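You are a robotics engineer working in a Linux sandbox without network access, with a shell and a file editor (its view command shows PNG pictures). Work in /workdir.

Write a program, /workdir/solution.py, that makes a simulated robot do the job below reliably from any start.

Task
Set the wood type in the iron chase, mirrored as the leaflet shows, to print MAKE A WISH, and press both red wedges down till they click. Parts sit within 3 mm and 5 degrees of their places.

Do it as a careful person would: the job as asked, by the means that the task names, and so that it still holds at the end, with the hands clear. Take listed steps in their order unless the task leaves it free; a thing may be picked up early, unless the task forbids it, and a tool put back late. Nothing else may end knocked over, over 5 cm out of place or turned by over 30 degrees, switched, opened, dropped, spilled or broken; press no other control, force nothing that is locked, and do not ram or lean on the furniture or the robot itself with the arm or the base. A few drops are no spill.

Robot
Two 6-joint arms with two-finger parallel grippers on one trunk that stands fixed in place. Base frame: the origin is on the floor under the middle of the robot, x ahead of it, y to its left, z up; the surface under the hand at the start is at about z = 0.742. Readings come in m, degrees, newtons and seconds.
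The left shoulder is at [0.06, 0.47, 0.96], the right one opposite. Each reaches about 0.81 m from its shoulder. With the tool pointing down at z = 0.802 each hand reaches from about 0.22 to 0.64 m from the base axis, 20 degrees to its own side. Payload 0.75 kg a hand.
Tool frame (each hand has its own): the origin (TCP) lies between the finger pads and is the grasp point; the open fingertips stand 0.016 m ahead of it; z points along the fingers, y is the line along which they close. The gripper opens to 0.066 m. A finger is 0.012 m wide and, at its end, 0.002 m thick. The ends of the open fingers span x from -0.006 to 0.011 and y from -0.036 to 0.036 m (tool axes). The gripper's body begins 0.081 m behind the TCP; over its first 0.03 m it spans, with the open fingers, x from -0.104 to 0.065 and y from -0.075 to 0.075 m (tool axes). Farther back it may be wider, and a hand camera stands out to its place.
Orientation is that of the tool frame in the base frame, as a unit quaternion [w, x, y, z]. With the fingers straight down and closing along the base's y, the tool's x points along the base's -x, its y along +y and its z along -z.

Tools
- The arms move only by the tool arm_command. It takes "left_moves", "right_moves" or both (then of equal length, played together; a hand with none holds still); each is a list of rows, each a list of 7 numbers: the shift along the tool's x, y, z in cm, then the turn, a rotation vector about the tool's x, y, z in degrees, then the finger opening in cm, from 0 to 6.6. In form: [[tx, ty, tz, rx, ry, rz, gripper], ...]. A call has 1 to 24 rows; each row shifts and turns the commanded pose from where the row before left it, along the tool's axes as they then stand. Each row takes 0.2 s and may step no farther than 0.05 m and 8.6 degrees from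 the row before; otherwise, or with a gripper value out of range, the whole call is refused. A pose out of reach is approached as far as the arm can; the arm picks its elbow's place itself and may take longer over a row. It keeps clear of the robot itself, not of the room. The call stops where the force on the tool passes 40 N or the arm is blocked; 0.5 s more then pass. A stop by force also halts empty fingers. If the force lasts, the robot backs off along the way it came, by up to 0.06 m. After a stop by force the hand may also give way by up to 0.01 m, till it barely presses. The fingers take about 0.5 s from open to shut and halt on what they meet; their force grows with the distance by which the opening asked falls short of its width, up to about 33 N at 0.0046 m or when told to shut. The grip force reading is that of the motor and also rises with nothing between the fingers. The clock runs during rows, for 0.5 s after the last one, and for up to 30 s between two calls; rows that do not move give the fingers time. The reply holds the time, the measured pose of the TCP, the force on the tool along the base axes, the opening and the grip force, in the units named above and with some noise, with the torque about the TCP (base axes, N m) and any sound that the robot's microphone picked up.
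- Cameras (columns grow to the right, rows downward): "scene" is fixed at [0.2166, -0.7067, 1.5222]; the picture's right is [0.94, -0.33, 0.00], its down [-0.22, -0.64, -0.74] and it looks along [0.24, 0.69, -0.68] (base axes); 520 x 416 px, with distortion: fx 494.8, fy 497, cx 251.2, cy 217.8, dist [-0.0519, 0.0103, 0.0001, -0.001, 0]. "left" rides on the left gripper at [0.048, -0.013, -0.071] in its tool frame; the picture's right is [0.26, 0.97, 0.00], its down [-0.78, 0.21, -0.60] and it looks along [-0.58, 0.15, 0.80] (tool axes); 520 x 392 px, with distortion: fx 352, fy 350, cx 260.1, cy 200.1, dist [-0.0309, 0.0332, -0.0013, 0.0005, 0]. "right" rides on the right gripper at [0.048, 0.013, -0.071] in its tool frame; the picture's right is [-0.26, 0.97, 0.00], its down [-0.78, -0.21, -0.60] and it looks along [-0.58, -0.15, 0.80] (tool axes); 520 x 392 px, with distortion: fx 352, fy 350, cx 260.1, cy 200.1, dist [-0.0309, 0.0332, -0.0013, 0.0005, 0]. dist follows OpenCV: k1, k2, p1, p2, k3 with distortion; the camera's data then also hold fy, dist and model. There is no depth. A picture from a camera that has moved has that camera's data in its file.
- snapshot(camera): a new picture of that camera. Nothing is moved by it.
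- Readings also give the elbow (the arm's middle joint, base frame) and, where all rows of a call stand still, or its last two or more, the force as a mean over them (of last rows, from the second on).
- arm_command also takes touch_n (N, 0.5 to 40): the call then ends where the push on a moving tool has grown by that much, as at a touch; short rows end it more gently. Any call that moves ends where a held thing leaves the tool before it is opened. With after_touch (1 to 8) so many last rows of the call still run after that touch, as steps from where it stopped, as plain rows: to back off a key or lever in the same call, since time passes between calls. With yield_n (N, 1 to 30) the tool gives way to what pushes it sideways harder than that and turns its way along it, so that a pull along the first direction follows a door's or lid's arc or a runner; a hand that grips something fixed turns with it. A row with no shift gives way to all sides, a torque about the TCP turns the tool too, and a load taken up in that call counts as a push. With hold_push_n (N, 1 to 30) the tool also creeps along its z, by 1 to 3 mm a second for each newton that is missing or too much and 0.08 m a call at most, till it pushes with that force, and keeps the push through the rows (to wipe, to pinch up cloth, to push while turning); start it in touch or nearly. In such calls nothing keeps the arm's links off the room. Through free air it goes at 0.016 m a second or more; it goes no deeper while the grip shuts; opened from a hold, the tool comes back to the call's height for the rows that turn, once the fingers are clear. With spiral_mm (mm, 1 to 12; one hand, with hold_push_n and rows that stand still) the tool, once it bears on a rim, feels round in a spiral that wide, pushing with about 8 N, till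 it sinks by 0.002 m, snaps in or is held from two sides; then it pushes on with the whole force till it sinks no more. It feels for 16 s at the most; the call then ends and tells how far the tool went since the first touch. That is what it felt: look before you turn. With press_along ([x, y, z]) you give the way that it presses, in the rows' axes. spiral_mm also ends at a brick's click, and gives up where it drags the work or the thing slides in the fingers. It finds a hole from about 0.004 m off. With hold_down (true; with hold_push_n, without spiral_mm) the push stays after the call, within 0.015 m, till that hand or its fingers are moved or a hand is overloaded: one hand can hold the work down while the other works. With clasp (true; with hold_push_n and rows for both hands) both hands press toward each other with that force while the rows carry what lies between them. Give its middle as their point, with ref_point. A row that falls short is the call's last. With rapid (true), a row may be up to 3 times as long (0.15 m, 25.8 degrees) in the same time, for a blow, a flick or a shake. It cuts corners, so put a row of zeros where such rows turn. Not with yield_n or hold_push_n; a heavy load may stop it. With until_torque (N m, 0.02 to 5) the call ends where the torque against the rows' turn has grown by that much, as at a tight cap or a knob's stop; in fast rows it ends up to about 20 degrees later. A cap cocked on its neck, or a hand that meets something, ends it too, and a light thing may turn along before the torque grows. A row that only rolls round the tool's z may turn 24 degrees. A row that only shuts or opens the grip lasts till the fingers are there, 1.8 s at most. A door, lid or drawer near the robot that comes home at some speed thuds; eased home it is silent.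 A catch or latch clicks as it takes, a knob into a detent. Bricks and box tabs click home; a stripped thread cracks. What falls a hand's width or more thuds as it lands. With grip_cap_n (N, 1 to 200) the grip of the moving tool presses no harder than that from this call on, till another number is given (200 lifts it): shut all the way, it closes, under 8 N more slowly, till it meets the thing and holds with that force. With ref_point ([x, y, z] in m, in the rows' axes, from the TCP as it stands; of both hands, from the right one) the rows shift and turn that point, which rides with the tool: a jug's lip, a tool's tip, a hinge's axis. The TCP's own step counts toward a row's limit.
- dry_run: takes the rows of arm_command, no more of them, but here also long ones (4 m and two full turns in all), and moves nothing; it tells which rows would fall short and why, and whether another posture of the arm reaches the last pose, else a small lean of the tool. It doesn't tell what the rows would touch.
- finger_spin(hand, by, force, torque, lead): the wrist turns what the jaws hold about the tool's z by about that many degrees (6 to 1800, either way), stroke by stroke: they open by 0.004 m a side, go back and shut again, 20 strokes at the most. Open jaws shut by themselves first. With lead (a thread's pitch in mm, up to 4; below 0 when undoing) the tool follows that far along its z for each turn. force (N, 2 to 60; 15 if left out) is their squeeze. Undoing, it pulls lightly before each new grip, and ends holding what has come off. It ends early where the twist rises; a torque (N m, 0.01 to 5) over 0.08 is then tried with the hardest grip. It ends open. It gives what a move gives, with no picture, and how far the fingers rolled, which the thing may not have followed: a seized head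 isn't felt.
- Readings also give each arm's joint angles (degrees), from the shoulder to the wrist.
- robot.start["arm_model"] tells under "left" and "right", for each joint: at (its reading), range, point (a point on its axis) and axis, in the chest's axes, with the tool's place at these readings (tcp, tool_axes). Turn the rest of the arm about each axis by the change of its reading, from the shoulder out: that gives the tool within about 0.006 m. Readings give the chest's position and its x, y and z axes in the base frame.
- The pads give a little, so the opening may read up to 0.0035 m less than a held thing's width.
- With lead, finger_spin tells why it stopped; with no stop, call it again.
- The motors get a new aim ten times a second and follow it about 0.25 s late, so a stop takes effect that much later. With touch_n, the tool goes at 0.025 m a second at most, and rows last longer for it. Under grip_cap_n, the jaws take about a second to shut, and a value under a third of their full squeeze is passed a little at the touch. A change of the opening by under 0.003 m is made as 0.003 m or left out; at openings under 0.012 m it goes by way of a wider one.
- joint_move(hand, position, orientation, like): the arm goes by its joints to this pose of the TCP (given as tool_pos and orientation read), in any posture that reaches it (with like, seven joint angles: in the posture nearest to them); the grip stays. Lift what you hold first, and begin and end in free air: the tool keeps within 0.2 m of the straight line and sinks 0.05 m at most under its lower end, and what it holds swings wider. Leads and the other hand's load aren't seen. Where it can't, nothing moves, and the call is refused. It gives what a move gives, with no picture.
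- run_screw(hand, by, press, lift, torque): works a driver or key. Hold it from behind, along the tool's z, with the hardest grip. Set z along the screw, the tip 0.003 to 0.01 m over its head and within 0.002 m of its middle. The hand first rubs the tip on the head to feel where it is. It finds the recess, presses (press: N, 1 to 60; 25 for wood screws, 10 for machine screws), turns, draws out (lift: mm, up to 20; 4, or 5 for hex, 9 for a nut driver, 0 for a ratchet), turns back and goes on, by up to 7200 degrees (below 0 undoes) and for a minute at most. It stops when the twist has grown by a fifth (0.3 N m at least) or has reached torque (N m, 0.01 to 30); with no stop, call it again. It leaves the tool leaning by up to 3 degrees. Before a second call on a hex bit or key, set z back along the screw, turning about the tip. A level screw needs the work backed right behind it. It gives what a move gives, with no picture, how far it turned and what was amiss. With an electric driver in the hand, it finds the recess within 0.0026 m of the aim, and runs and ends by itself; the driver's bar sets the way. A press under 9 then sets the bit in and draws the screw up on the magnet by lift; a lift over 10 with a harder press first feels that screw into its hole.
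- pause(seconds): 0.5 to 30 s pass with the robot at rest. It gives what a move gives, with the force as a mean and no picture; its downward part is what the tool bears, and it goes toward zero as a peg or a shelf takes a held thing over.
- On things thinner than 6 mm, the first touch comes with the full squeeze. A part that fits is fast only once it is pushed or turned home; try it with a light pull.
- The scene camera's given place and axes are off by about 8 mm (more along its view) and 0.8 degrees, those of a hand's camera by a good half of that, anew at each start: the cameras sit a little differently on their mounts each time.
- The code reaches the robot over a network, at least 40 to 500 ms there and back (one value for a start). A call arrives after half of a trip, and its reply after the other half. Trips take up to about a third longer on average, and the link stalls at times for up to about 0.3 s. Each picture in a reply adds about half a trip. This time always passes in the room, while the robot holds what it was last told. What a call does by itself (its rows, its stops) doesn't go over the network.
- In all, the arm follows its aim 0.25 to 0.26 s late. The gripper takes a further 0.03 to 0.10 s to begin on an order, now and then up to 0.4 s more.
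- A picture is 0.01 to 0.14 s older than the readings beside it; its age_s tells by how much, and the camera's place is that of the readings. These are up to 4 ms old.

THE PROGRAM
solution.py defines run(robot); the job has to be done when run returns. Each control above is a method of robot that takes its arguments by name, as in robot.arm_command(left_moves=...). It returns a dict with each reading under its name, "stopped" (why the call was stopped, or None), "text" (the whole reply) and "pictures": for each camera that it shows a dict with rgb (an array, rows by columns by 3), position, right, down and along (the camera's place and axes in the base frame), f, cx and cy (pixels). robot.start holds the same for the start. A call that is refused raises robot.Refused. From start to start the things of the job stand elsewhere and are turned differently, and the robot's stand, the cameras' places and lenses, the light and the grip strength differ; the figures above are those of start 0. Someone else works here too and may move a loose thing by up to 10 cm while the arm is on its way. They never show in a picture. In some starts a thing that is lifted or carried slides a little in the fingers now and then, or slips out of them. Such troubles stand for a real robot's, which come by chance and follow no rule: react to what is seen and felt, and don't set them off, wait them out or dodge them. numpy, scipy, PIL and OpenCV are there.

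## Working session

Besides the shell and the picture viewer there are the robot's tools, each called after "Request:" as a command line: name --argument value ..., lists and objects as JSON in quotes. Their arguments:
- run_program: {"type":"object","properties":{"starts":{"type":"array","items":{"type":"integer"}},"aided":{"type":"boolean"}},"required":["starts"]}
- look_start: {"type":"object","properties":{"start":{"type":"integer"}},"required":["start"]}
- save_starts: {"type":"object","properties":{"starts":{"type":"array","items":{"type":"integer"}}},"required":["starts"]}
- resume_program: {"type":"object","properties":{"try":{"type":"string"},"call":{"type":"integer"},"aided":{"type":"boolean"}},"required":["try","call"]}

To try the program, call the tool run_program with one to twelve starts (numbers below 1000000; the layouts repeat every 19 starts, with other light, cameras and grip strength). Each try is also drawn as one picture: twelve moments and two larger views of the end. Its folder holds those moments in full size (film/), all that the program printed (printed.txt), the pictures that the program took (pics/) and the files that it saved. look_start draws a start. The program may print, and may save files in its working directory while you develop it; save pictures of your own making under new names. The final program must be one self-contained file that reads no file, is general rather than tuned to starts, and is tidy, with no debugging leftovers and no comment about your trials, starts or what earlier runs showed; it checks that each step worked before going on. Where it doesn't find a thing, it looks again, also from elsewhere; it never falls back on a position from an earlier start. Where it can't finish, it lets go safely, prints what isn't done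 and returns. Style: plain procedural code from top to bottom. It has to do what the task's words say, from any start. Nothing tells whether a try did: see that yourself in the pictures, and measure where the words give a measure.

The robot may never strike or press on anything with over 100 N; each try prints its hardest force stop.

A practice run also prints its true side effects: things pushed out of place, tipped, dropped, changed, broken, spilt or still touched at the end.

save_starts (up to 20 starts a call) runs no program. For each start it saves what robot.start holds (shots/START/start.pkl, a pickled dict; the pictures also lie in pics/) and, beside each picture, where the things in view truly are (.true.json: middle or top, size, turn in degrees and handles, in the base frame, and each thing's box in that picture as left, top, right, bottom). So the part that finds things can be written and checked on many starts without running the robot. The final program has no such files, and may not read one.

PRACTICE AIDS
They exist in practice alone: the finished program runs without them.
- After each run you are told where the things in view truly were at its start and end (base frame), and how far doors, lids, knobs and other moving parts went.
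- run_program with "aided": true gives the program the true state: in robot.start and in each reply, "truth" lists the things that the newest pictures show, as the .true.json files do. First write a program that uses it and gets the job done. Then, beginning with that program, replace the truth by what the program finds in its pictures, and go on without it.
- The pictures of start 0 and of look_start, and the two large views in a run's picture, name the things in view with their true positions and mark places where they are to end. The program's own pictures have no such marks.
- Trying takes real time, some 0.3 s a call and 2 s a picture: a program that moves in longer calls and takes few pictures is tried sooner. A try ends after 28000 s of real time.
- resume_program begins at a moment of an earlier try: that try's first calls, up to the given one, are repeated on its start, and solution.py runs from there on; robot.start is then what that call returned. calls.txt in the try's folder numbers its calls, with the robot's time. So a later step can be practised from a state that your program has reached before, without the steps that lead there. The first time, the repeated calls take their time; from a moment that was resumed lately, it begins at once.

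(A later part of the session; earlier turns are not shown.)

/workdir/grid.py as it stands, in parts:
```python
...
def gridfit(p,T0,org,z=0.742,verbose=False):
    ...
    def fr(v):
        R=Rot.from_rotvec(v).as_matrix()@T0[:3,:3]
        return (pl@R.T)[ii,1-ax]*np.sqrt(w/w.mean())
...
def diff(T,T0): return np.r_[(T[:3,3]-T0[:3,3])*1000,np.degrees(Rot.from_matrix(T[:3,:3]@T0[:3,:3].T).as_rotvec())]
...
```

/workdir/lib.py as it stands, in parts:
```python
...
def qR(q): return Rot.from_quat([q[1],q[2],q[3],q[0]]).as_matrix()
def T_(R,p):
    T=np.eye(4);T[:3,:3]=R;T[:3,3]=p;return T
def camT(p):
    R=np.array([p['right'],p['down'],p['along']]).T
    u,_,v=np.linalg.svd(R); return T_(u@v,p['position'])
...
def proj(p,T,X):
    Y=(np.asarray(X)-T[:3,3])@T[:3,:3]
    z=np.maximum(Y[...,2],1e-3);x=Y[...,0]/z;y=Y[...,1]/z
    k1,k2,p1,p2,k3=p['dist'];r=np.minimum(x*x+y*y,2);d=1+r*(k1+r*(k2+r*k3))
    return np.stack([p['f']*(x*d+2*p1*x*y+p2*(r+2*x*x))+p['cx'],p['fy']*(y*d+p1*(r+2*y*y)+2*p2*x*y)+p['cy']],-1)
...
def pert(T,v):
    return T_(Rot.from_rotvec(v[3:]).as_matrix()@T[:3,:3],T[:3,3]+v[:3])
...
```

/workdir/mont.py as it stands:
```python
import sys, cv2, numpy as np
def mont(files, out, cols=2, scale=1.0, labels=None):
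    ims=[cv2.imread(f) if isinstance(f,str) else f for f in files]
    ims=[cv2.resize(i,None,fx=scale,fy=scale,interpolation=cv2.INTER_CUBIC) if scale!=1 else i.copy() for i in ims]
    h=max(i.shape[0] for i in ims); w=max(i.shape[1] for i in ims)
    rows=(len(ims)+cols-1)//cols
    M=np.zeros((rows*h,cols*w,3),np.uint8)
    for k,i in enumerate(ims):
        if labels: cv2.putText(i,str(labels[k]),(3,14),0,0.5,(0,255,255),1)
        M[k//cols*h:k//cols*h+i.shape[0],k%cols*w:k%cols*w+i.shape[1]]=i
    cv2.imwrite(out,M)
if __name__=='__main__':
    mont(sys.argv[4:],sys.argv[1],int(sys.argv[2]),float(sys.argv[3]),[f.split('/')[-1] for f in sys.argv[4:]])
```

Request:
run_program --starts '[0,7]' --aided true

```text
start 0: the program ran to its end; ended at 121 s after 139 calls; force stops 0; side effects: none; picture: runs/004_start0/film.png
truly, at the start (base frame, m): letter m block middle [0.508, -0.158, 0.764], turned -17.0 degrees; letter a block middle [0.454, 0.009, 0.764], turned 91.0 degrees; letter k block middle [0.379, -0.254, 0.764], turned -69.0 degrees; letter e block middle [0.403, -0.122, 0.764], turned -15.0 degrees; blank spacer block middle [0.46, -0.306, 0.753], turned 98.0 degrees; letter a block middle [0.519, -0.208, 0.764], turned -85.0 degrees; star block middle [0.321, -0.051, 0.754], turned 21.0 degrees; letter w block middle [0.454, -0.115, 0.764], turned -95.0 degrees; letter i block middle [0.297, -0.271, 0.754], turned -146.0 degrees; letter s block middle [0.519, -0.022, 0.764], turned -91.0 degrees; letter h block middle [0.389, 0.009, 0.764], turned -90.0 degrees; exclamation mark block middle [0.519, -0.084, 0.764], turned 92.0 degrees; red wedge middle [0.324, -0.106, 0.75], turned 74.0 degrees; red wedge middle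 [0.503, -0.315, 0.75], turned -90.0 degrees; iron chase middle [0.474, 0.185, 0.75], turned -90.0 degrees; type tray middle [0.454, -0.115, 0.75], turned -90.0 degrees
truly, at the end (base frame, m): letter m block middle [0.508, -0.158, 0.764], turned -17.0 degrees; letter a block middle [0.454, 0.009, 0.764], turned 91.0 degrees; letter k block middle [0.379, -0.254, 0.764], turned -69.0 degrees; letter e block middle [0.403, -0.122, 0.764], turned -15.0 degrees; blank spacer block middle [0.46, -0.306, 0.753], turned 98.0 degrees; letter a block middle [0.519, -0.208, 0.764], turned -85.0 degrees; star block middle [0.321, -0.051, 0.754], turned 21.0 degrees; letter w block middle [0.454, -0.115, 0.764], turned -95.0 degrees; letter i block middle [0.297, -0.271, 0.754], turned -146.0 degrees; letter s block middle [0.519, -0.022, 0.764], turned -91.0 degrees; letter h block middle [0.389, 0.009, 0.764], turned -90.0 degrees; exclamation mark block middle [0.519, -0.084, 0.764], turned 92.0 degrees; red wedge middle [0.324, -0.106, 0.75], turned 74.0 degrees; red wedge middle [0.503, -0.315, 0.75], turned -90.0 degrees; iron chase middle [0.474, 0.185, 0.75], turned -90.0 degrees; folded blue t-shirt middle [0.419, 0.47, 0.773], turned -89.0 degrees
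6.08 -8.03] None [39.5, 21.9, 0.0, 99.5, -1.0, 51.7, 32.0] [-1.1, -0.2, 3.3] 0.066 108.5
left cmd [420. 185. 846.] err [-12.8   2.   14.1] [-3.44 -6.19 -8.03] None [39.5, 22.1, 0.0, 99.5, -1.0, 51.4, 32.0] [-0.2, 0.1, 3.3] 0.066 109.3
left cmd [420. 185. 844.] err [-12.8   1.9  14.1] [-3.44 -6.19 -8.03] None [39.5, 22.3, 0.0, 99.6, -1.0, 51.2, 32.0] [-0.3, 0.2, 4.1] 0.066 110.1
left cmd [420. 185. 842.] err [-12.5   1.5  14. ] [-3.44 -6.19 -8.03] None [39.5, 22.6, 0.0, 99.6, -1.0, 50.9, 32.0] [-0.4, 0.1, 3.0] 0.066 110.9
left cmd [420. 185. 840.] err [-12.2   1.5  14.1] [-3.44 -6.19 -8.03] None [39.5, 22.9, 0.0, 99.6, -1.0, 50.6, 32.0] [0.1, 0.3, 2.8] 0.066 111.8
left cmd [420. 185. 838.] err [-11.9   1.4  14.1] [-3.44 -6.08 -8.03] None [39.5, 23.1, 0.0, 99.6, -1.0, 50.4, 32.0] [-0.2, -0.8, 3.3] 0.066 112.6
left cmd [420. 185. 840.] err [-12.3   1.7  11.6] [-3.33 -6.08 -8.03] None [39.5, 23.1, 0.0, 99.7, -1.0, 50.4, 32.0] [0.9, -2.0, 0.9] 0.066 113.4
left cmd [420. 185. 842.] err [-12.8   2.1   9.4] [-3.21 -5.85 -8.03] None [39.5, 23.1, 0.0, 99.7, -1.0, 50.5, 32.0] [1.8, -2.0, -1.5] 0.066 114.3
left cmd [420. 185. 844.] err [-13.3   2.5   7.3] [-3.21 -5.74 -8.03] None [39.5, 23.1, 0.0, 99.7, -1.0, 50.7, 32.0] [1.7, -2.1, -2.2] 0.066 115.1
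left cmd [420. 185. 846.] err [-14.3   3.1   5.3] [-2.98 -5.51 -8.03] None [39.5, 23.1, 0.0, 99.7, -1.0, 51.0, 32.0] [3.2, -3.6, -3.6] 0.066 115.9
left cmd [420. 185. 848.] err [-14.9   3.9   3.2] [-2.75 -5.28 -8.03] None [39.5, 23.1, 0.0, 99.7, -1.0, 51.3, 32.0] [4.8, -3.2, -4.4] 0.066 116.8
left cmd [420. 185. 850.] err [-15.6   4.4   1.4] [-2.64 -5.05 -8.03] None [39.5, 23.1, 0.0, 99.7, -1.0, 51.6, 32.0] [2.6, -3.2, -5.9] 0.066 117.6
t: 121.2
left_tool_pos: [0.4044, 0.1897, 0.8524]
left_orientation: [0.045, 0.07, 0.996, -0.023]
left_force: [4.2, -2.8, -4.7]
left_mean force: [3.67, -3.28, -5.33]
left_ft_torque: [-0.15, -0.13, 0.03]
left_gripper_width: 0.066
left_gripper_force: 0.1
left_joint angles: [39.5, 23.0, 0.0, 99.7, -1.0, 51.7, 32.0]
left_elbow: [0.193, 0.361, 1.2129]
right_tool_pos: [0.2634, -0.118, 1.0768]
right_orientation: [-0.006, -0.002, 1.0, -0.007]
right_force: [0.5, 0.3, 0.3]
right_mean force: [-0.06, -0.15, 0.09]
right_ft_torque: [0.02, -0.03, -0.02]
right_gripper_width: 0.066
right_gripper_force: 0.0
right_joint angles: [59.9, 10.2, 0.0, 73.6, 0.2, 97.2, 59.7]
right_elbow: [0.1159, -0.373, 1.2451]
chest position: [-0.0001, 0.0002, 0.9599]
chest axes: [[1.0, 0.0, 0.0], [0.0, 1.0, 0.0], [0.0, 0.0, 1.0]]

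start 7: the program ran to its end; ended at 150 s after 139 calls; force stops 0; side effects: none; picture: runs/004_start7/film.png
truly, at the start (base frame, m): letter m block middle [0.519, -0.146, 0.764], turned -85.0 degrees; letter a block middle [0.454, 0.009, 0.764], turned 91.0 degrees; letter k block middle [0.434, -0.218, 0.764], turned 144.0 degrees; letter e block middle [0.322, -0.056, 0.754], turned 68.0 degrees; blank spacer block middle [0.362, -0.166, 0.763], turned 1.0 degrees; letter a block middle [0.519, -0.208, 0.764], turned -85.0 degrees; star block middle [0.322, -0.139, 0.754], turned -180.0 degrees; letter w block middle [0.446, -0.083, 0.764], turned 9.0 degrees; letter i block middle [0.468, -0.313, 0.754], turned -48.0 degrees; letter s block middle [0.519, -0.022, 0.764], turned -91.0 degrees; letter h block middle [0.375, 0.095, 0.754], turned 107.0 degrees; exclamation mark block middle [0.519, -0.084, 0.764], turned 92.0 degrees; red wedge middle [0.397, -0.161, 0.76], turned 176.0 degrees; red wedge middle [0.317, -0.228, 0.75], turned -156.0 degrees; type tray middle [0.454, -0.115, 0.75], turned -90.0 degrees; iron chase middle [0.474, 0.185, 0.75], turned -90.0 degrees
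truly, at the end (base frame, m): letter m block middle [0.519, -0.146, 0.764], turned -85.0 degrees; letter a block middle [0.454, 0.009, 0.764], turned 91.0 degrees; letter k block middle [0.434, -0.218, 0.764], turned 144.0 degrees; letter e block middle [0.322, -0.056, 0.754], turned 68.0 degrees; blank spacer block middle [0.362, -0.166, 0.763], turned 1.0 degrees; letter a block middle [0.519, -0.208, 0.764], turned -85.0 degrees; star block middle [0.322, -0.139, 0.754], turned -180.0 degrees; letter w block middle [0.446, -0.083, 0.764], turned 9.0 degrees; letter i block middle [0.468, -0.313, 0.754], turned -48.0 degrees; letter s block middle [0.519, -0.022, 0.764], turned -91.0 degrees; letter h block middle [0.375, 0.095, 0.754], turned 107.0 degrees; exclamation mark block middle [0.519, -0.084, 0.764], turned 92.0 degrees; red wedge middle [0.397, -0.161, 0.76], turned 176.0 degrees; red wedge middle [0.317, -0.228, 0.75], turned -156.0 degrees; iron chase middle [0.474, 0.185, 0.75], turned -90.0 degrees; folded blue t-shirt middle [0.419, 0.47, 0.773], turned -89.0 degrees
e [39.5, 21.8, 0.0, 99.7, -0.6, 51.6, 32.2] [0.3, -0.1, 4.2] 0.0659 135.3
left cmd [420. 185. 846.] err [-14.4   2.   13.6] [-3.56 -5.85 -7.69] None [39.5, 22.1, 0.0, 99.7, -0.6, 51.4, 32.2] [0.1, 0.7, 3.3] 0.0659 136.3
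left cmd [420. 185. 844.] err [-14.3   2.   13.6] [-3.56 -5.85 -7.69] None [39.5, 22.3, 0.0, 99.8, -0.6, 51.2, 32.2] [-0.7, 0.4, 2.9] 0.0659 137.3
left cmd [420. 185. 842.] err [-13.7   1.4  13.5] [-3.56 -5.85 -7.69] None [39.5, 22.5, 0.0, 99.8, -0.6, 50.8, 32.2] [0.5, -1.2, 3.5] 0.0659 138.3
left cmd [420. 185. 840.] err [-14.2   1.8  14.3] [-3.56 -5.85 -7.69] None [39.5, 22.6, 0.0, 100.0, -0.6, 50.6, 32.2] [1.3, -0.7, 3.8] 0.0659 139.3
left cmd [420. 185. 838.] err [-13.9   1.8  13.8] [-3.56 -5.85 -7.69] None [39.5, 22.9, 0.0, 100.0, -0.6, 50.3, 32.2] [0.1, -0.4, 3.7] 0.0659 140.3
left cmd [420. 185. 840.] err [-13.9   1.8  11.6] [-3.56 -5.85 -7.69] None [39.5, 22.9, 0.0, 100.1, -0.6, 50.2, 32.2] [-1.8, 1.1, 1.3] 0.0659 141.3
left cmd [420. 185. 842.] err [-14.2   2.1   9.5] [-3.44 -5.74 -7.69] None [39.5, 22.9, 0.0, 100.1, -0.6, 50.4, 32.2] [-1.3, 1.3, -0.2] 0.0659 142.4
left cmd [420. 185. 844.] err [-15.4   2.8   7.5] [-3.33 -5.51 -7.69] None [39.5, 22.9, 0.0, 100.0, -0.6, 50.7, 32.2] [0.5, -1.7, -0.9] 0.0659 143.4
left cmd [420. 185. 846.] err [-16.    3.7   5.5] [-3.1  -5.17 -7.58] None [39.5, 22.9, 0.0, 100.0, -0.6, 51.0, 32.2] [1.0, -1.3, -2.1] 0.0659 144.4
left cmd [420. 185. 848.] err [-16.1   3.9   3.6] [-3.1  -5.17 -7.58] None [39.5, 22.9, 0.0, 100.0, -0.6, 51.1, 32.2] [3.5, -4.3, -2.8] 0.0659 145.5
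left cmd [420. 185. 850.] err [-17.    4.6   1.5] [-2.98 -4.93 -7.57] None [39.5, 22.9, 0.0, 100.1, -0.6, 51.4, 32.2] [1.5, -1.4, -4.1] 0.0659 146.5
t: 150.2
left_tool_pos: [0.4027, 0.1894, 0.8521]
left_orientation: [0.044, 0.066, 0.997, -0.026]
left_force: [1.5, -1.3, -3.4]
left_mean force: [2.0, -1.92, -4.01]
left_ft_torque: [-0.13, -0.15, -0.01]
left_gripper_width: 0.0659
left_gripper_force: 0.1
left_joint angles: [39.5, 22.8, 0.0, 100.0, -0.6, 51.5, 32.2]
left_elbow: [0.1923, 0.361, 1.214]
right_tool_pos: [0.3103, -0.1685, 1.0531]
right_orientation: [-0.003, -0.003, 1.0, -0.005]
right_force: [1.1, 0.6, 0.1]
right_mean force: [0.02, -0.04, 0.0]
right_ft_torque: [-0.01, 0.0, -0.01]
right_gripper_width: 0.0659
right_gripper_force: 0.0
right_joint angles: [50.3, 6.8, 0.0, 82.9, -0.1, 91.1, 50.0]
right_elbow: [0.1199, -0.3972, 1.2511]
chest position: [0.0002, 0.0, 0.96]
chest axes: [[1.0, 0.0, 0.0], [0.0, 1.0, 0.0], [0.0, 0.0, 1.0]]
```

```bash
cd /workdir; python3 -c "
from lib import *
np.set_printoptions(precision=1,suppress=True,linewidth=170)
L=pickle.load(open('runs/004_start0/log.pkl','rb'))
n=0
for r in L:
    if 'cmd' in r:
        h,p,R,g=r['cmd'];n+=1
        if n>34: break
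        ex=[l for l in r['text'].split('\n') if not l.startswith(('left_','right_','t:','chest','left joints'))]
        print(n,p*1000,(np.array(r[h+'_tool_pos'])-p)*1000,np.degrees(Rot.from_matrix(qR(r[h+'_orientation'])@R.T).as_rotvec()),r['left_joint angles'],r['stopped'],ex)
"
```

```text
1 [427.2 296.1 853. ] [-0.1 -0.8  1.6] [-0.3 -0.4  0.2] [21.5, 39.9, 0.0, 75.5, 8.0, 96.0, 21.5] None []
2 [410.4 274.  876.8] [-0.1 -2.  -5.6] [-0.3  0.9 -0.3] [29.0, 28.2, 0.0, 88.4, 1.1, 80.9, 43.8] None []
3 [473.2 221.9 869.7] [-1.4 -1.2  2. ] [-0.2 -0.  -0.5] [24.4, 44.1, 0.0, 61.7, 16.6, 93.0, 51.6] None []
4 [416.2 149.1 876.3] [-1.7 -2.6 -7.8] [ 0.4  1.  -0.3] [44.3, 35.1, 0.0, 75.5, -4.8, 76.0, 87.9] None []
5 [472.6 175.5 883.7] [ 1.8 -0.6  5.1] [-0.  -1.  -0.2] [22.4, 32.6, 0.0, 82.9, 39.0, 65.7, 58.7] None []
6 [467.7 222.4 864.9] [ 0.5 -2.3 -3.9] [-0.5  0.7  0.2] [35.2, 26.4, 0.0, 92.9, -11.4, 52.8, 113.7] None []
7 [428.1 145.9 896.1] [-0.2 -0.8 -6.3] [ 0.9  0.4 -0.3] [33.9, 23.7, 0.0, 93.4, 24.2, 51.8, 105.5] None []
8 [504.3 132.1 887.6] [-1.4 -1.5  1.4] [-0.5  0.1 -0.2] [32.7, 48.8, 0.0, 46.8, 13.4, 86.6, 132.2] None []
9 [451.9 278.5 893.4] [-1.2 -1.7 -4.4] [ 0.   0.8 -0.2] [29.1, 18.9, 0.0, 98.4, -7.3, 58.5, 132.6] None []
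10 [426.8 217.  907.8] [-2.1  0.4  1.9] [-0.5 -0.2  0.4] [39.3, 19.8, 0.0, 92.9, -11.3, 65.4, 130.1] None []
11 [459.8 266.7 857.2] [-1.5  0.6  2.5] [ 0.1 -0.1  0.3] [16.3, 30.9, 0.0, 88.6, 26.1, 71.1, 78.0] None []
12 [345.5 278.9 917.5] [ 3.1 -0.3 -3.1] [-0.   0.2  0.4] [18.0, 9.2, 0.0, 112.5, 29.6, 70.2, 61.4] None []
13 [382.1 126.3 898.1] [-2.2  2.3  2.2] [0.  0.2 0.2] [37.6, 24.2, 0.0, 90.4, 24.9, 64.1, 66.9] None []
14 [383.6 163.7 897.5] [ 2.7 -1.3  5.3] [-0.3 -1.   0.3] [31.7, 24.6, 0.0, 90.5, 28.6, 71.1, 44.9] None []
15 [358.6 211.8 920.5] [ 1.5 -0.9 -3.8] [-0.   0.7  0.1] [37.6, 14.2, 0.0, 99.6, 7.0, 69.2, 46.8] None []
16 [334.7 246.2 922.7] [-0.7 -0.1  1.9] [ 0.1 -0.4  0.2] [28.7, 16.5, 0.0, 98.9, 18.9, 85.1, 19.0] None []
17 [455.5 169.2 909.2] [-3.4  1.3  1.6] [0.1 0.4 0.2] [34.8, 26.3, 0.0, 82.0, 7.0, 65.6, 15.3] None []
18 [341.9 273.6 854.8] [ 0.9  0.3 -2.5] [0.1 0.7 0.4] [36.9, 13.1, 0.0, 115.6, -4.4, 56.1, 8.0] None []
19 [461.4 157.1 875.7] [-2.   4.1  2.1] [0.4 0.3 0.4] [39.2, 26.0, 0.0, 90.3, -5.0, 49.0, -5.1] None []
20 [410.  144.1 897. ] [-0.   1.9  2.9] [-0.1 -0.6  0.1] [41.3, 31.5, 0.0, 75.2, 3.6, 78.5, -21.0] None []
21 [454.2 202.6 918.1] [-1.2 -0.5  2.3] [-0.4 -0.2  0.3] [36.3, 39.6, 0.0, 58.6, -4.7, 99.0, -40.6] None []
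22 [394.9 222.9 857.7] [-0.3 -1.6 -4.1] [0.3 0.9 0.1] [48.8, 35.9, 0.0, 84.5, -26.2, 85.1, -32.0] None []
23 [378.8 138.2 863.2] [0.6 1.4 2.5] [ 0.  -0.6  0.2] [52.8, 39.0, 0.0, 72.0, -15.9, 87.1, -49.9] None []
24 [354.4 192.7 877.9] [-0.4 -1.6 -4.7] [0.3 0.3 0.2] [51.9, 21.5, 0.0, 99.5, -18.9, 66.7, -59.1] None []
25 [441.4 276.1 905.4] [-3.   2.3 -3.4] [0.4 0.3 0.1] [28.4, 17.9, 0.0, 97.0, -3.8, 64.3, -89.9] None []
26 [399.9 144.8 858.3] [-1.8  1.   3.4] [ 0.1  0.  -0.3] [44.5, 26.9, 0.0, 91.0, -2.0, 58.1, -57.7] None []
27 [389.5 228.8 927.5] [-2.1  0.4  2.1] [-0.4 -0.4 -0.2] [41.9, 27.0, 0.0, 80.1, -11.5, 94.2, -44.2] None []
28 [474.3 232.5 922.6] [-0.7  1.   1.5] [-0.3 -0.  -0.3] [34.2, 38.2, 0.0, 60.6, -10.8, 97.0, -34.6] None []
29 [344.6 212.9 859.2] [ 1.4  1.1 -2.6] [ 0.3  0.4 -0.4] [40.9, 12.2, 0.0, 116.1, 2.5, 44.0, -12.6] None []
30 [479.2 178.1 909.2] [-2.4 -1.   0.6] [-0.5  0.  -0.3] [37.9, 43.8, 0.0, 52.2, -7.2, 95.6, 4.1] None []
31 [513.3 197.3 866.6] [-14.8  -8.2  17.6] [-3.  -5.7 -8. ] [34.2, 66.3, 0.0, 15.4, -4.6, 120.3, 9.9] None ['left hand out of reach, approached as far as the arm can: row 3 (row 3: the arm is stretched; short by 0.009 m and 4.0 degrees)']
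32 [469.4 158.8 875.3] [-19.8  -0.1   8.1] [-2.5 -4.7 -8.2] [36.6, 25.8, 0.0, 89.1, 6.4, 53.1, 25.0] None []
33 [420. 185. 850.] [-13.4   4.7   3.3] [-3.1 -5.2 -7.8] [39.2, 23.0, 0.0, 99.5, -0.6, 51.7, 31.7] None []
34 [422. 185. 850.] [-15.5   5.1   3.5] [-3.  -5.2 -7.8] [39.2, 22.9, 0.0, 99.6, -0.7, 51.6, 31.7] None []
```

```bash
cd /workdir; cat > k1.py <<'E'
from grid import *
import sys
np.set_printoptions(precision=2,suppress=True,linewidth=170)
for run in sys.argv[1:]:
    L=pickle.load(open(f'runs/{run}/log.pkl','rb'))
    D=[];last=None
    for r in L[1:]:
        if 'cmd' in r: last=r
        elif 'left' in r['pictures']:
            p=r['pictures']['left'];o=gridfit(p,camT(p),(0.018,0.0125))
            if o[0] is None or o[1]<0.7: print('bad',o[1:]);continue
            D.append(dict(q=np.array(last['left_joint angles']),T0=camT(p),T=o[0],tool=T_(qR(last['left_orientation']),last['left_tool_pos']),cmd=last['cmd'],p=p))
    pickle.dump((L[0]['arm_model'],D),open(f'runs/{run}/poses.pkl','wb'))
E
python3 k1.py 004_start0 004_start7
cat > k2.py <<'E'
from grid import *
import sys
np.set_printoptions(precision=2,suppress=True,linewidth=170)
J=[0,1,3,4,5,6]
def FK(m,q):
    T=np.eye(4);fr=[]
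    for j,a in zip(J,q):
        ax=np.array(m['axis'][j]);ax/=np.linalg.norm(ax);pt=np.array(m['point'][j])+[0,0,0.96]
        R=Rot.from_rotvec(ax*np.radians(a-m['at'][j])).as_matrix()
        fr.append((T[:3,:3]@ax,T[:3,:3]@pt+T[:3,3]))
        T=T@T_(R,pt-R@pt)
    u,_,v=np.linalg.svd(np.array(m['tool_axes']).T)
    return T@T_(u@v,np.array(m['tcp'])+[0,0,0.96]),fr
if __name__=='__main__':
  for run in sys.argv[1:]:
    am,D=pickle.load(open(f'runs/{run}/poses.pkl','rb'));m=am['left']
    print('FK vs read',np.array([diff(FK(m,d['q'][J])[0],d['tool']) for d in D]).std(0),np.array([diff(FK(m,d['q'][J])[0],d['tool']) for d in D]).mean(0))
    E=np.array([diff(d['T'],d['T0']) for d in D]);print('raw',E.mean(0),E.std(0))
    def model(x,d,mode):
        q=d['q'][J];Tt,fr=FK(m,q)
        dq=x[:6].copy()
        if mode>0:
            # gravity lever arms
            w=fr[4][1];el=fr[2][1];tp=Tt[:3,3]
            lev=lambda j,pt:fr[j][0]@np.cross(pt-fr[j][1],[0,0,-1])
            dq[1]+=x[12]*lev(1,el)+x[13]*lev(1,w);dq[2]+=x[14]*lev(2,w);dq[3]+=x[15]*lev(3,tp);dq[4]+=x[16]*lev(4,tp)
        Tq=FK(m,q+dq)[0]
        M=np.linalg.inv(Tt)@d['T0']
        T=Tq@T_(Rot.from_rotvec(np.radians(x[9:12])).as_matrix(),x[6:9]/1000)@M
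        if mode>1: T=pert(T,np.r_[x[17:20]/1000,0,0,0])
        return T
    for mode in(0,1,2):
        def res(x): return np.r_[np.concatenate([diff(d['T'],model(x,d,mode))*[1,1,1,4,4,4] for d in D]),x*0.02]
        o=least_squares(res,np.zeros(20),loss='soft_l1')
        R=o.fun[:6*len(D)].reshape(-1,6)/[1,1,1,4,4,4]
        print(mode,o.x,'\n  rms',R.std(0),'max',np.abs(R).max(0))
E
python3 k2.py 004_start0 004_start7
```

```text
FK vs read [0.26 0.25 0.33 0.06 0.06 0.05] [-0.02  0.01 -0.01 -0.01  0.01  0.  ]
raw [ 2.   -5.63  4.63  1.96 -0.77 -2.02] [3.52 9.77 2.39 0.19 0.31 0.44]
0 [ 0.74  1.46 -1.84 -2.33  0.83 -0.19  4.22 -6.08 -7.73 -0.06  0.08  0.18  0.    0.    0.    0.    0.    0.    0.    0.  ] 
  rms [1.22 8.65 1.04 0.11 0.05 0.13] max [ 2.73 49.46  2.57  0.3   0.23  0.28]
1 [ 0.75  0.7   0.07 -2.34  0.79 -0.19  4.06 -6.06 -7.95 -0.06  0.05  0.18 -6.74  4.54 -7.17 -1.23 -1.83  0.    0.    0.  ] 
  rms [1.11 8.71 0.55 0.16 0.11 0.11] max [ 2.51 49.98  1.47  0.32  0.43  0.26]
2 [ 0.82  0.16  0.15 -2.32  0.34 -0.15  3.69 -6.2  -6.06 -0.04  0.09  0.14  0.78 -0.52 -0.28  0.57 -0.52  6.12 -3.8  -0.48] 
  rms [0.42 8.58 0.35 0.08 0.04 0.06] max [ 2.04 50.03  1.16  0.18  0.17  0.22]
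FK vs read [0.24 0.29 0.27 0.06 0.06 0.06] [ 0.09  0.03  0.12 -0.02 -0.    0.01]
raw [ 4.4   0.06  0.    0.95  1.62 -1.99] [8.61 2.49 1.9  0.73 0.43 0.48]
0 [-0.4   2.07 -2.85  0.02  2.67 -1.14  3.13  1.46 -1.28 -0.49  0.2   1.12  0.    0.    0.    0.    0.    0.    0.    0.  ] 
  rms [8.4  1.68 1.2  0.15 0.13 0.14] max [47.92  3.69  2.63  0.49  0.67  0.32]
1 [-0.39  1.43 -0.96  0.01  2.58 -1.14  2.97  1.55 -1.81 -0.49  0.14  1.13 -7.31  4.55 -6.96 -2.37 -2.26  0.    0.    0.  ] 
  rms [8.47 1.6  0.7  0.21 0.18 0.1 ] max [48.55  3.74  2.5   0.6   0.92  0.24]
2 [ 0.05  0.52 -0.69  0.08  2.16 -0.95  2.65  1.43  0.53 -0.42  0.17  0.93  0.83 -0.62  0.19 -0.22 -0.85  9.08 -1.9  -1.25] 
  rms [8.56 0.43 0.62 0.09 0.12 0.04] max [49.85  2.16  3.29  0.43  0.67  0.13]
```

```bash
cd /workdir; cat > k3.py <<'E'
from k2 import *
def d6(T,T0): return np.r_[T[:3,3]-T0[:3,3],Rot.from_matrix(T[:3,:3]@T0[:3,:3].T).as_rotvec()]
def IK(m,T,q):
    q=q.copy()
    for i in range(20):
        Tq,fr=FK(m,q);Jm=np.array([np.r_[np.cross(a,Tq[:3,3]-p),a] for a,p in fr]).T
        q+=np.degrees(np.linalg.solve(Jm,d6(T,Tq)))
    return q
if __name__=='__main__':
  for run in sys.argv[1:]:
    am,D=pickle.load(open(f'runs/{run}/poses.pkl','rb'));m=am['left']
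    Ms=[np.linalg.inv(d['tool'])@d['T0'] for d in D]
    M=T_(Rot.from_matrix([a[:3,:3] for a in Ms]).mean().as_matrix(),np.mean([a[:3,3] for a in Ms],0));print(M[:3]*1000)
    med=np.median([diff(d['T'],d['T0']) for d in D],0)
    D=D[:29]
    for d in D:
        e=diff(d['T'],d['T0'])-med;d['T'][:2,3]-=np.round(e[:2]/50)*0.05
        d['qq']=IK(m,d['T0']@np.linalg.inv(M),d['q'][J])
        d['lag']=IK(m,T_(d['cmd'][2],d['cmd'][1]),d['q'][J])-d['qq']
    print('lag',np.array([d['lag'] for d in D]).T)
    def model(x,d,mode):
        q=d['qq'];Tt,fr=FK(m,q)
        dq=x[:6].copy()
        if 'g' in mode:
            w=fr[4][1];el=fr[2][1];tp=Tt[:3,3]
            lev=lambda j,pt:fr[j][0]@np.cross(pt-fr[j][1],[0,0,-1])
            dq[1]+=x[12]*lev(1,el)+x[13]*lev(1,w);dq[2]+=x[14]*lev(2,w);dq[3]+=x[15]*lev(3,tp);dq[4]+=x[16]*lev(4,tp)
        if 'l' in mode: dq+=x[20:26]*d['lag']
        if 's' in mode: dq+=x[26:32]*(q-np.array(m['at'])[J])/100
        Tq=FK(m,q+dq)[0]
        T=Tq@T_(Rot.from_rotvec(np.radians(x[9:12])).as_matrix(),x[6:9]/1000)@M
        T=pert(T,np.r_[x[17:20]/1000,0,0,0])
        if 'b' in mode: T=T_(Rot.from_rotvec(np.radians([x[32],x[33],0])).as_matrix(),[0,0,0])@T_(np.eye(3),[-.06,-.47,-.9])@T;T[:3,3]+=[.06,.47,.9]
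        return T
    for mode in('','g','l','s','b'):
        def res(x): return np.r_[np.concatenate([diff(d['T'],model(x,d,mode))*[1,1,1,4,4,4] for d in D]),x*0.02]
        o=least_squares(res,np.zeros(34),loss='cauchy',f_scale=0.4)
        R=o.fun[:6*len(D)].reshape(-1,6)/[1,1,1,4,4,4]
        print(mode,o.x[np.abs(o.x)>1e-6],'\n  mad',np.median(np.abs(R),0)*1.48,'max',np.abs(R).max(0))
E
python3 k3.py 004_start0 004_start7
```

```text
[[ 256.77 -775.15 -577.25   48.07]
 [ 966.47  205.79  153.57  -12.53]
 [  -0.25 -597.33  802.    -71.64]]
lag [[ 0.02  0.04 -0.21 -0.14 -0.12  0.24 -0.24 -0.04  0.04  0.1  -0.07  0.18  0.09 -0.03  0.23 -0.08 -0.01  0.35  0.17  0.08  0.02  0.1   0.   -0.15  0.02 -0.07 -0.08
   0.09  0.3 ]
 [ 0.33 -1.06  0.22 -1.33  0.5  -0.79 -1.   -0.04 -0.71  0.66  0.6  -0.83  0.59  0.57 -0.93  0.55  0.5  -0.61  0.37  0.73  0.56 -0.94  0.5  -0.84  0.09  0.58  0.86
   0.52 -0.44]
 [-0.12  0.4  -0.02  0.69  0.32  0.62  0.59  0.4   0.2  -0.6  -0.4   0.38 -0.51  0.28  0.5  -0.34 -0.5   0.33 -0.05 -0.59 -0.48  0.62 -0.45  0.19 -0.81 -0.27 -0.81
  -0.54  0.1 ]
 [-0.21 -0.43 -0.18 -0.18  0.14 -0.75  0.65 -0.36 -0.43 -0.22 -0.01 -0.26  0.03  0.14 -0.28  0.04 -0.1  -0.32  0.19  0.26 -0.27 -0.12  0.43  0.07  0.13  0.21 -0.02
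  -0.04 -0.09]
 [ 0.23 -0.03 -0.12 -0.32  0.18  0.01 -0.2  -0.23 -0.1   0.32  0.08  0.25 -0.05  0.26 -0.12  0.13 -0.29 -0.3  -0.73  0.26  0.15 -0.47  0.14  0.06  0.32 -0.28  0.38
   0.34 -0.04]
 [-0.07  0.52  0.21  0.32 -0.01  0.56 -0.46  0.15  0.51 -0.33 -0.43  0.09 -0.17 -0.22  0.34 -0.18 -0.04  0.19 -0.26 -0.07 -0.11  0.48 -0.4  -0.43 -0.2  -0.18 -0.
   0.39  0.66]]
 [ 0.83 -0.07  0.24 -2.32  0.33 -0.15  3.62 -6.22 -6.31 -0.04  0.08  0.15  6.62 -4.07 -0.95] 
  mad [0.21 0.23 0.32 0.1  0.04 0.04] max [0.5  0.55 0.7  0.18 0.08 0.11]
g [ 0.85  0.15  0.14 -2.32  0.28 -0.16  3.63 -6.2  -6.28 -0.05  0.09  0.12  1.1  -0.95  0.5   0.57 -0.45  6.77 -4.07 -0.84] 
  mad [0.15 0.14 0.33 0.08 0.04 0.04] max [0.48 0.59 0.65 0.16 0.09 0.1 ]
l [ 0.83 -0.07  0.24 -2.32  0.32 -0.17  3.64 -6.21 -6.33 -0.05  0.08  0.14  6.6  -4.11 -0.99  0.03 -0.    0.01  0.04  0.06  0.01] 
  mad [0.2  0.19 0.29 0.1  0.04 0.04] max [0.4  0.56 0.74 0.18 0.07 0.11]
s [ 0.85 -0.08  0.25 -2.31  0.32 -0.16  3.63 -6.19 -6.22 -0.05  0.09  0.12  6.74 -4.01 -0.85  0.02  0.06  0.07 -0.17  0.15  0.  ] 
  mad [0.17 0.17 0.31 0.09 0.04 0.04] max [0.42 0.59 0.64 0.15 0.09 0.11]
b [ 0.77 -0.46  0.21 -2.57  0.35 -0.15  3.69 -6.3  -6.32 -0.04  0.1   0.12  5.57 -4.79 -1.13  0.03  0.45] 
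  mad [0.14 0.18 0.14 0.04 0.02 0.02] max [0.33 0.57 0.31 0.1  0.06 0.04]
[[ 255.67 -775.42 -577.37   48.23]
 [ 966.76  205.11  152.64  -12.63]
 [   0.07 -597.21  802.09  -71.38]]
lag [[ 0.06  0.19  0.04  0.02 -0.03  0.09 -0.07 -0.09 -0.19  0.01  0.01  0.31 -0.09 -0.03  0.03 -0.2   0.29  0.05 -0.05 -0.02  0.14 -0.03 -0.15 -0.37  0.07 -0.   -0.15
  -0.08 -0.13]
 [ 0.34 -1.06  0.25 -1.13  0.14 -0.95 -0.98  0.6  -1.    0.64  0.44 -0.41  0.61  0.62 -0.61  0.71  0.3  -0.66  0.32  0.63  0.56 -1.05  0.3  -0.74  0.01  0.81  0.93
   0.2  -0.11]
 [-0.35  0.37 -0.38  0.36  0.5   0.31  0.28 -0.9   0.22 -0.69 -0.73 -0.13 -0.46 -0.27  0.14 -0.74 -0.38  0.2  -0.07 -0.57 -0.56  0.33  0.06  0.2  -0.71 -0.73 -0.88
  -0.21 -0.13]
 [-0.63 -0.8  -0.41 -0.51  0.   -0.64 -0.31 -0.45 -0.73 -0.5  -0.45 -0.35 -0.23 -0.28 -0.43 -0.33 -0.44 -0.68 -0.14  0.07 -0.76 -0.33 -0.02 -0.17 -0.38 -0.05 -0.55
  -0.4  -0.17]
 [ 0.12 -0.28  0.18 -0.09 -0.14 -0.03 -0.12  0.56 -0.22  0.27  0.35  0.19 -0.03  0.27 -0.22  0.38 -0.16  0.11 -0.68  0.11  0.3   0.03 -0.16 -0.49  0.26  0.01  0.37
  -0.05 -0.14]
 [ 0.18  0.64  0.45  0.4  -0.31  0.29 -0.05  0.2   0.21 -0.27 -0.01  0.25 -0.07  0.28  0.21 -0.04  0.16  0.09 -0.3  -0.47 -0.05 -0.04 -0.11 -0.5  -0.05  0.19  0.07
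   0.22  0.01]]
 [ 0.08  0.23 -0.41  0.09  2.1  -0.93  2.57  1.43  0.51 -0.41  0.18  0.94  9.85 -2.2  -1.41] 
  mad [0.15 0.21 0.2  0.04 0.03 0.02] max [0.32 0.54 0.49 0.09 0.07 0.07]
g [ 0.08  0.45 -0.61  0.09  2.07 -0.94  2.57  1.45  0.35 -0.42  0.17  0.93  0.94 -0.89  0.82 -0.15 -0.65  9.93 -2.2  -1.52] 
  mad [0.15 0.19 0.19 0.05 0.03 0.02] max [0.34 0.56 0.46 0.07 0.06 0.07]
l [ 0.07  0.23 -0.41  0.1   2.09 -0.95  2.6   1.43  0.45 -0.41  0.18  0.93  9.83 -2.23 -1.47  0.01 -0.01  0.01  0.03  0.08  0.02] 
  mad [0.17 0.2  0.21 0.05 0.02 0.02] max [0.34 0.52 0.52 0.09 0.06 0.07]
s [ 0.09  0.24 -0.45  0.09  2.15 -0.93  2.56  1.45  0.46 -0.42  0.17  0.94  9.84 -2.12 -1.43  0.02  0.03  0.08  0.03  0.21  0.  ] 
  mad [0.17 0.18 0.2  0.05 0.03 0.02] max [0.39 0.52 0.47 0.08 0.06 0.07]
b [ 0.06  0.19 -0.42 -0.02  2.1  -0.92  2.6   1.39  0.49 -0.41  0.18  0.93  9.53 -2.54 -1.42 -0.07  0.1 ] 
  mad [0.16 0.18 0.16 0.04 0.02 0.02] max [0.32 0.6  0.38 0.07 0.06 0.05]
```

```bash
cd /workdir; cat > k4.py <<'E'
from k3 import *
run=sys.argv[1]
L=pickle.load(open(f'runs/{run}/log.pkl','rb'));m=L[0]['arm_model']['left']
C=[r for r in L if 'cmd' in r][32:]
q0=np.array(C[0]['left_joint angles'])[J]
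# unknown constant command offset: take it from mean error
Ts=[T_(qR(r['left_orientation']),r['left_tool_pos']) for r in C]
Tc=[T_(r['cmd'][2],r['cmd'][1]) for r in C]
Ro=Rot.from_matrix([a[:3,:3]@b[:3,:3].T for a,b in zip(Ts,Tc)]).mean().as_matrix()
pc=np.array([Ro@(b[:3,3]-Tc[0][:3,3]) for b in Tc]);off=np.mean([a[:3,3] for a in Ts],0)-pc.mean(0)
qp=None
for k,(r,T) in enumerate(zip(C,Ts)):
    q=IK(m,T,q0);qc=IK(m,T_(Ro@Tc[k][:3,:3],pc[k]+off),q0)
    if qp is not None and (k<26 or k>48): print(k,'dcmd',(qc-qcp)[[0,1,2,4]],'dq',(q-qp)[[0,1,2,4]],'lag',(qc-q)[[0,1,2,4]])
    qp=q;qcp=qc
E
python3 k4.py 004_start0
```

```text
1 dcmd [-0.14  0.25 -0.46  0.21] dq [ 0.01 -0.04  0.01  0.09] lag [ 0.09 -0.49 -0.13  0.06]
2 dcmd [-0.14  0.25 -0.46  0.21] dq [ 0.    0.   -0.05  0.05] lag [-0.05 -0.24 -0.54  0.22]
3 dcmd [-0.14  0.25 -0.47  0.21] dq [-0.01 -0.09 -0.44  0.12] lag [-0.17  0.1  -0.57  0.31]
4 dcmd [-0.14  0.25 -0.47  0.21] dq [-0.16  0.02 -0.6   0.17] lag [-0.15  0.33 -0.44  0.36]
5 dcmd [-0.14  0.25 -0.47  0.22] dq [-0.08 -0.01 -0.31  0.23] lag [-0.21  0.6  -0.6   0.35]
6 dcmd [-0.14  0.26 -0.47  0.22] dq [-0.14  0.12 -0.52  0.24] lag [-0.21  0.73 -0.55  0.33]
7 dcmd [ 0.14 -0.26  0.47 -0.22] dq [ 0.    0.02 -0.04  0.02] lag [-0.07  0.45 -0.04  0.09]
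8 dcmd [ 0.14 -0.25  0.47 -0.22] dq [0.02 0.05 0.01 0.1 ] lag [ 0.05  0.15  0.42 -0.22]
9 dcmd [ 0.14 -0.25  0.47 -0.21] dq [ 0.01 -0.1   0.66 -0.4 ] lag [ 0.18 -0.01  0.23 -0.03]
10 dcmd [ 0.14 -0.25  0.47 -0.21] dq [-0.04  0.1   0.32 -0.07] lag [ 0.36 -0.36  0.38 -0.17]
11 dcmd [ 0.14 -0.25  0.46 -0.21] dq [ 0.27 -0.02  0.48 -0.31] lag [ 0.23 -0.59  0.36 -0.07]
12 dcmd [ 0.14 -0.25  0.46 -0.21] dq [ 0.18 -0.14  0.65 -0.35] lag [ 0.2  -0.7   0.16  0.07]
13 dcmd [ 0.14 -0.25  0.46 -0.21] dq [ 0.02 -0.31  0.46 -0.14] lag [ 0.32 -0.64  0.16  0.  ]
14 dcmd [ 0.14 -0.25  0.46 -0.21] dq [ 0.14 -0.16  0.34 -0.18] lag [ 0.32 -0.72  0.28 -0.03]
15 dcmd [ 0.14 -0.25  0.45 -0.21] dq [ 0.15 -0.31  0.56 -0.25] lag [ 0.32 -0.65  0.17  0.02]
16 dcmd [ 0.15 -0.24  0.45 -0.2 ] dq [ 0.2  -0.23  0.36 -0.13] lag [ 0.27 -0.67  0.25 -0.06]
17 dcmd [ 0.15 -0.24  0.45 -0.2 ] dq [ 0.13 -0.19  0.44 -0.24] lag [ 0.29 -0.72  0.26 -0.02]
18 dcmd [ 0.15 -0.24  0.45 -0.2 ] dq [ 0.1  -0.25  0.42 -0.17] lag [ 0.34 -0.7   0.29 -0.05]
19 dcmd [-0.15  0.24 -0.45  0.2 ] dq [ 0.05 -0.12  0.1  -0.07] lag [ 0.14 -0.34 -0.25  0.21]
20 dcmd [-0.15  0.24 -0.45  0.2 ] dq [ 0.    0.   -0.05  0.05] lag [-0.01 -0.1  -0.65  0.37]
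21 dcmd [-0.15  0.24 -0.45  0.2 ] dq [-0.02 -0.01 -0.58  0.26] lag [-0.13  0.15 -0.52  0.31]
22 dcmd [-0.14  0.25 -0.45  0.21] dq [-0.19  0.02 -0.38  0.2 ] lag [-0.09  0.38 -0.59  0.31]
23 dcmd [-0.14  0.25 -0.46  0.21] dq [-0.09  0.01 -0.47  0.2 ] lag [-0.14  0.62 -0.58  0.32]
24 dcmd [-0.14  0.25 -0.46  0.21] dq [-0.16  0.13 -0.42  0.13] lag [-0.12  0.73 -0.62  0.39]
25 dcmd [-0.23 -0.15  0.28 -0.13] dq [-0.25 -0.02 -0.02 -0.05] lag [-0.1   0.6  -0.32  0.32]
49 dcmd [ 0.   -0.23 -0.06  0.29] dq [-0.03  0.01 -0.01  0.09] lag [-0.18 -0.59  0.22  0.24]
50 dcmd [ 0.   -0.23 -0.06  0.29] dq [-0.04 -0.03  0.05  0.4 ] lag [-0.13 -0.79  0.11  0.13]
51 dcmd [ 0.   -0.23 -0.07  0.3 ] dq [ 0.04 -0.1  -0.02  0.61] lag [-0.17 -0.91  0.06 -0.18]
52 dcmd [ 0.   -0.23 -0.07  0.3 ] dq [-0.01 -0.27 -0.01  0.27] lag [-0.16 -0.87  0.01 -0.15]
53 dcmd [ 0.   -0.23 -0.07  0.3 ] dq [ 0.   -0.25  0.08  0.17] lag [-0.16 -0.85 -0.14 -0.03]
54 dcmd [ 0.   -0.23 -0.07  0.3 ] dq [ 0.02 -0.13 -0.11  0.4 ] lag [-0.17 -0.94 -0.11 -0.13]
55 dcmd [-0.    0.23  0.07 -0.3 ] dq [-0.06 -0.03 -0.1   0.06] lag [-0.12 -0.68  0.06 -0.49]
56 dcmd [-0.    0.23  0.07 -0.3 ] dq [ 0.04 -0.07  0.03 -0.3 ] lag [-0.17 -0.39  0.1  -0.48]
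57 dcmd [-0.    0.23  0.07 -0.3 ] dq [-0.09  0.01  0.03 -0.26] lag [-0.08 -0.17  0.14 -0.52]
58 dcmd [-0.    0.23  0.07 -0.3 ] dq [ 0.07 -0.05  0.07 -0.36] lag [-0.16  0.11  0.14 -0.45]
59 dcmd [-0.    0.23  0.06 -0.29] dq [-0.03  0.01 -0.01 -0.32] lag [-0.13  0.34  0.21 -0.42]
60 dcmd [-0.    0.23  0.06 -0.29] dq [-0.03  0.06 -0.1  -0.11] lag [-0.11  0.51  0.37 -0.6 ]
61 dcmd [-0.    0.23  0.06 -0.29] dq [ 0.04  0.21  0.1  -0.39] lag [-0.15  0.54  0.34 -0.5 ]
62 dcmd [-0.    0.24  0.06 -0.29] dq [-0.02  0.23 -0.07 -0.32] lag [-0.13  0.55  0.46 -0.48]
63 dcmd [-0.    0.24  0.05 -0.29] dq [ 0.01  0.21  0.1  -0.31] lag [-0.15  0.58  0.41 -0.46]
64 dcmd [-0.    0.24  0.05 -0.29] dq [ 0.02  0.29 -0.   -0.28] lag [-0.17  0.53  0.47 -0.46]
65 dcmd [-0.    0.24  0.05 -0.29] dq [-0.03  0.23  0.05 -0.28] lag [-0.14  0.54  0.46 -0.47]
66 dcmd [-0.    0.24  0.05 -0.29] dq [-0.05  0.3  -0.05 -0.15] lag [-0.1   0.49  0.56 -0.61]
67 dcmd [ 0.   -0.24 -0.05  0.29] dq [ 0.05  0.01  0.1  -0.04] lag [-0.14  0.24  0.42 -0.29]
68 dcmd [ 0.   -0.24 -0.05  0.29] dq [-0.02  0.05 -0.06  0.26] lag [-0.12 -0.04  0.43 -0.26]
69 dcmd [ 0.   -0.24 -0.05  0.29] dq [-0.03 -0.04  0.09  0.05] lag [-0.09 -0.24  0.29 -0.02]
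70 dcmd [ 0.   -0.24 -0.05  0.29] dq [ 0.05 -0.02  0.01  0.33] lag [-0.14 -0.46  0.23 -0.06]
71 dcmd [ 0.   -0.24 -0.06  0.29] dq [-0.01  0.02 -0.04  0.34] lag [-0.13 -0.71  0.21 -0.11]
72 dcmd [ 0.   -0.23 -0.06  0.29] dq [-0.01 -0.03 -0.02  0.3 ] lag [-0.11 -0.92  0.17 -0.12]
```

```bash
cd /workdir; cat > k5.py <<'E'
from k3 import *
X={'004_start0':[3.69,-6.3,-6.32,-0.04,0.1,0.12],'004_start7':[2.6,1.39,0.49,-0.41,0.18,0.93]}
ims=[]
for run,x in X.items():
    x=np.array(x)
    am,D=pickle.load(open(f'runs/{run}/poses.pkl','rb'))
    Ms=[np.linalg.inv(d['tool'])@d['T0'] for d in D]
    M=T_(Rot.from_matrix([a[:3,:3] for a in Ms]).mean().as_matrix(),np.mean([a[:3,3] for a in Ms],0))
    M=T_(Rot.from_rotvec(np.radians(x[3:])).as_matrix(),x[:3]/1000)@M
    im=np.percentile([d['p']['rgb'] for d in D],70,axis=0);p=D[0]['p']
    im=(255*(im/255)**0.55).astype(np.uint8)
    S=2.0;im=cv2.resize(bgr(im),None,fx=S,fy=S,interpolation=cv2.INTER_CUBIC)
    for s in(-1,1):
        P=np.array([[-.006,s*.033,.016],[.006,s*.033,.016],[.006,s*.035,.016],[.006,s*.033,0]])
        for u in proj(p,M,P): cv2.circle(im,tuple(int(round(v)) for v in (u+.5)*S-.5),2,(0,0,255),-1)
    ims.append(im)
mont(ims,'v/a.png',2)
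E
python3 k5.py
```

```text
(no output)
```

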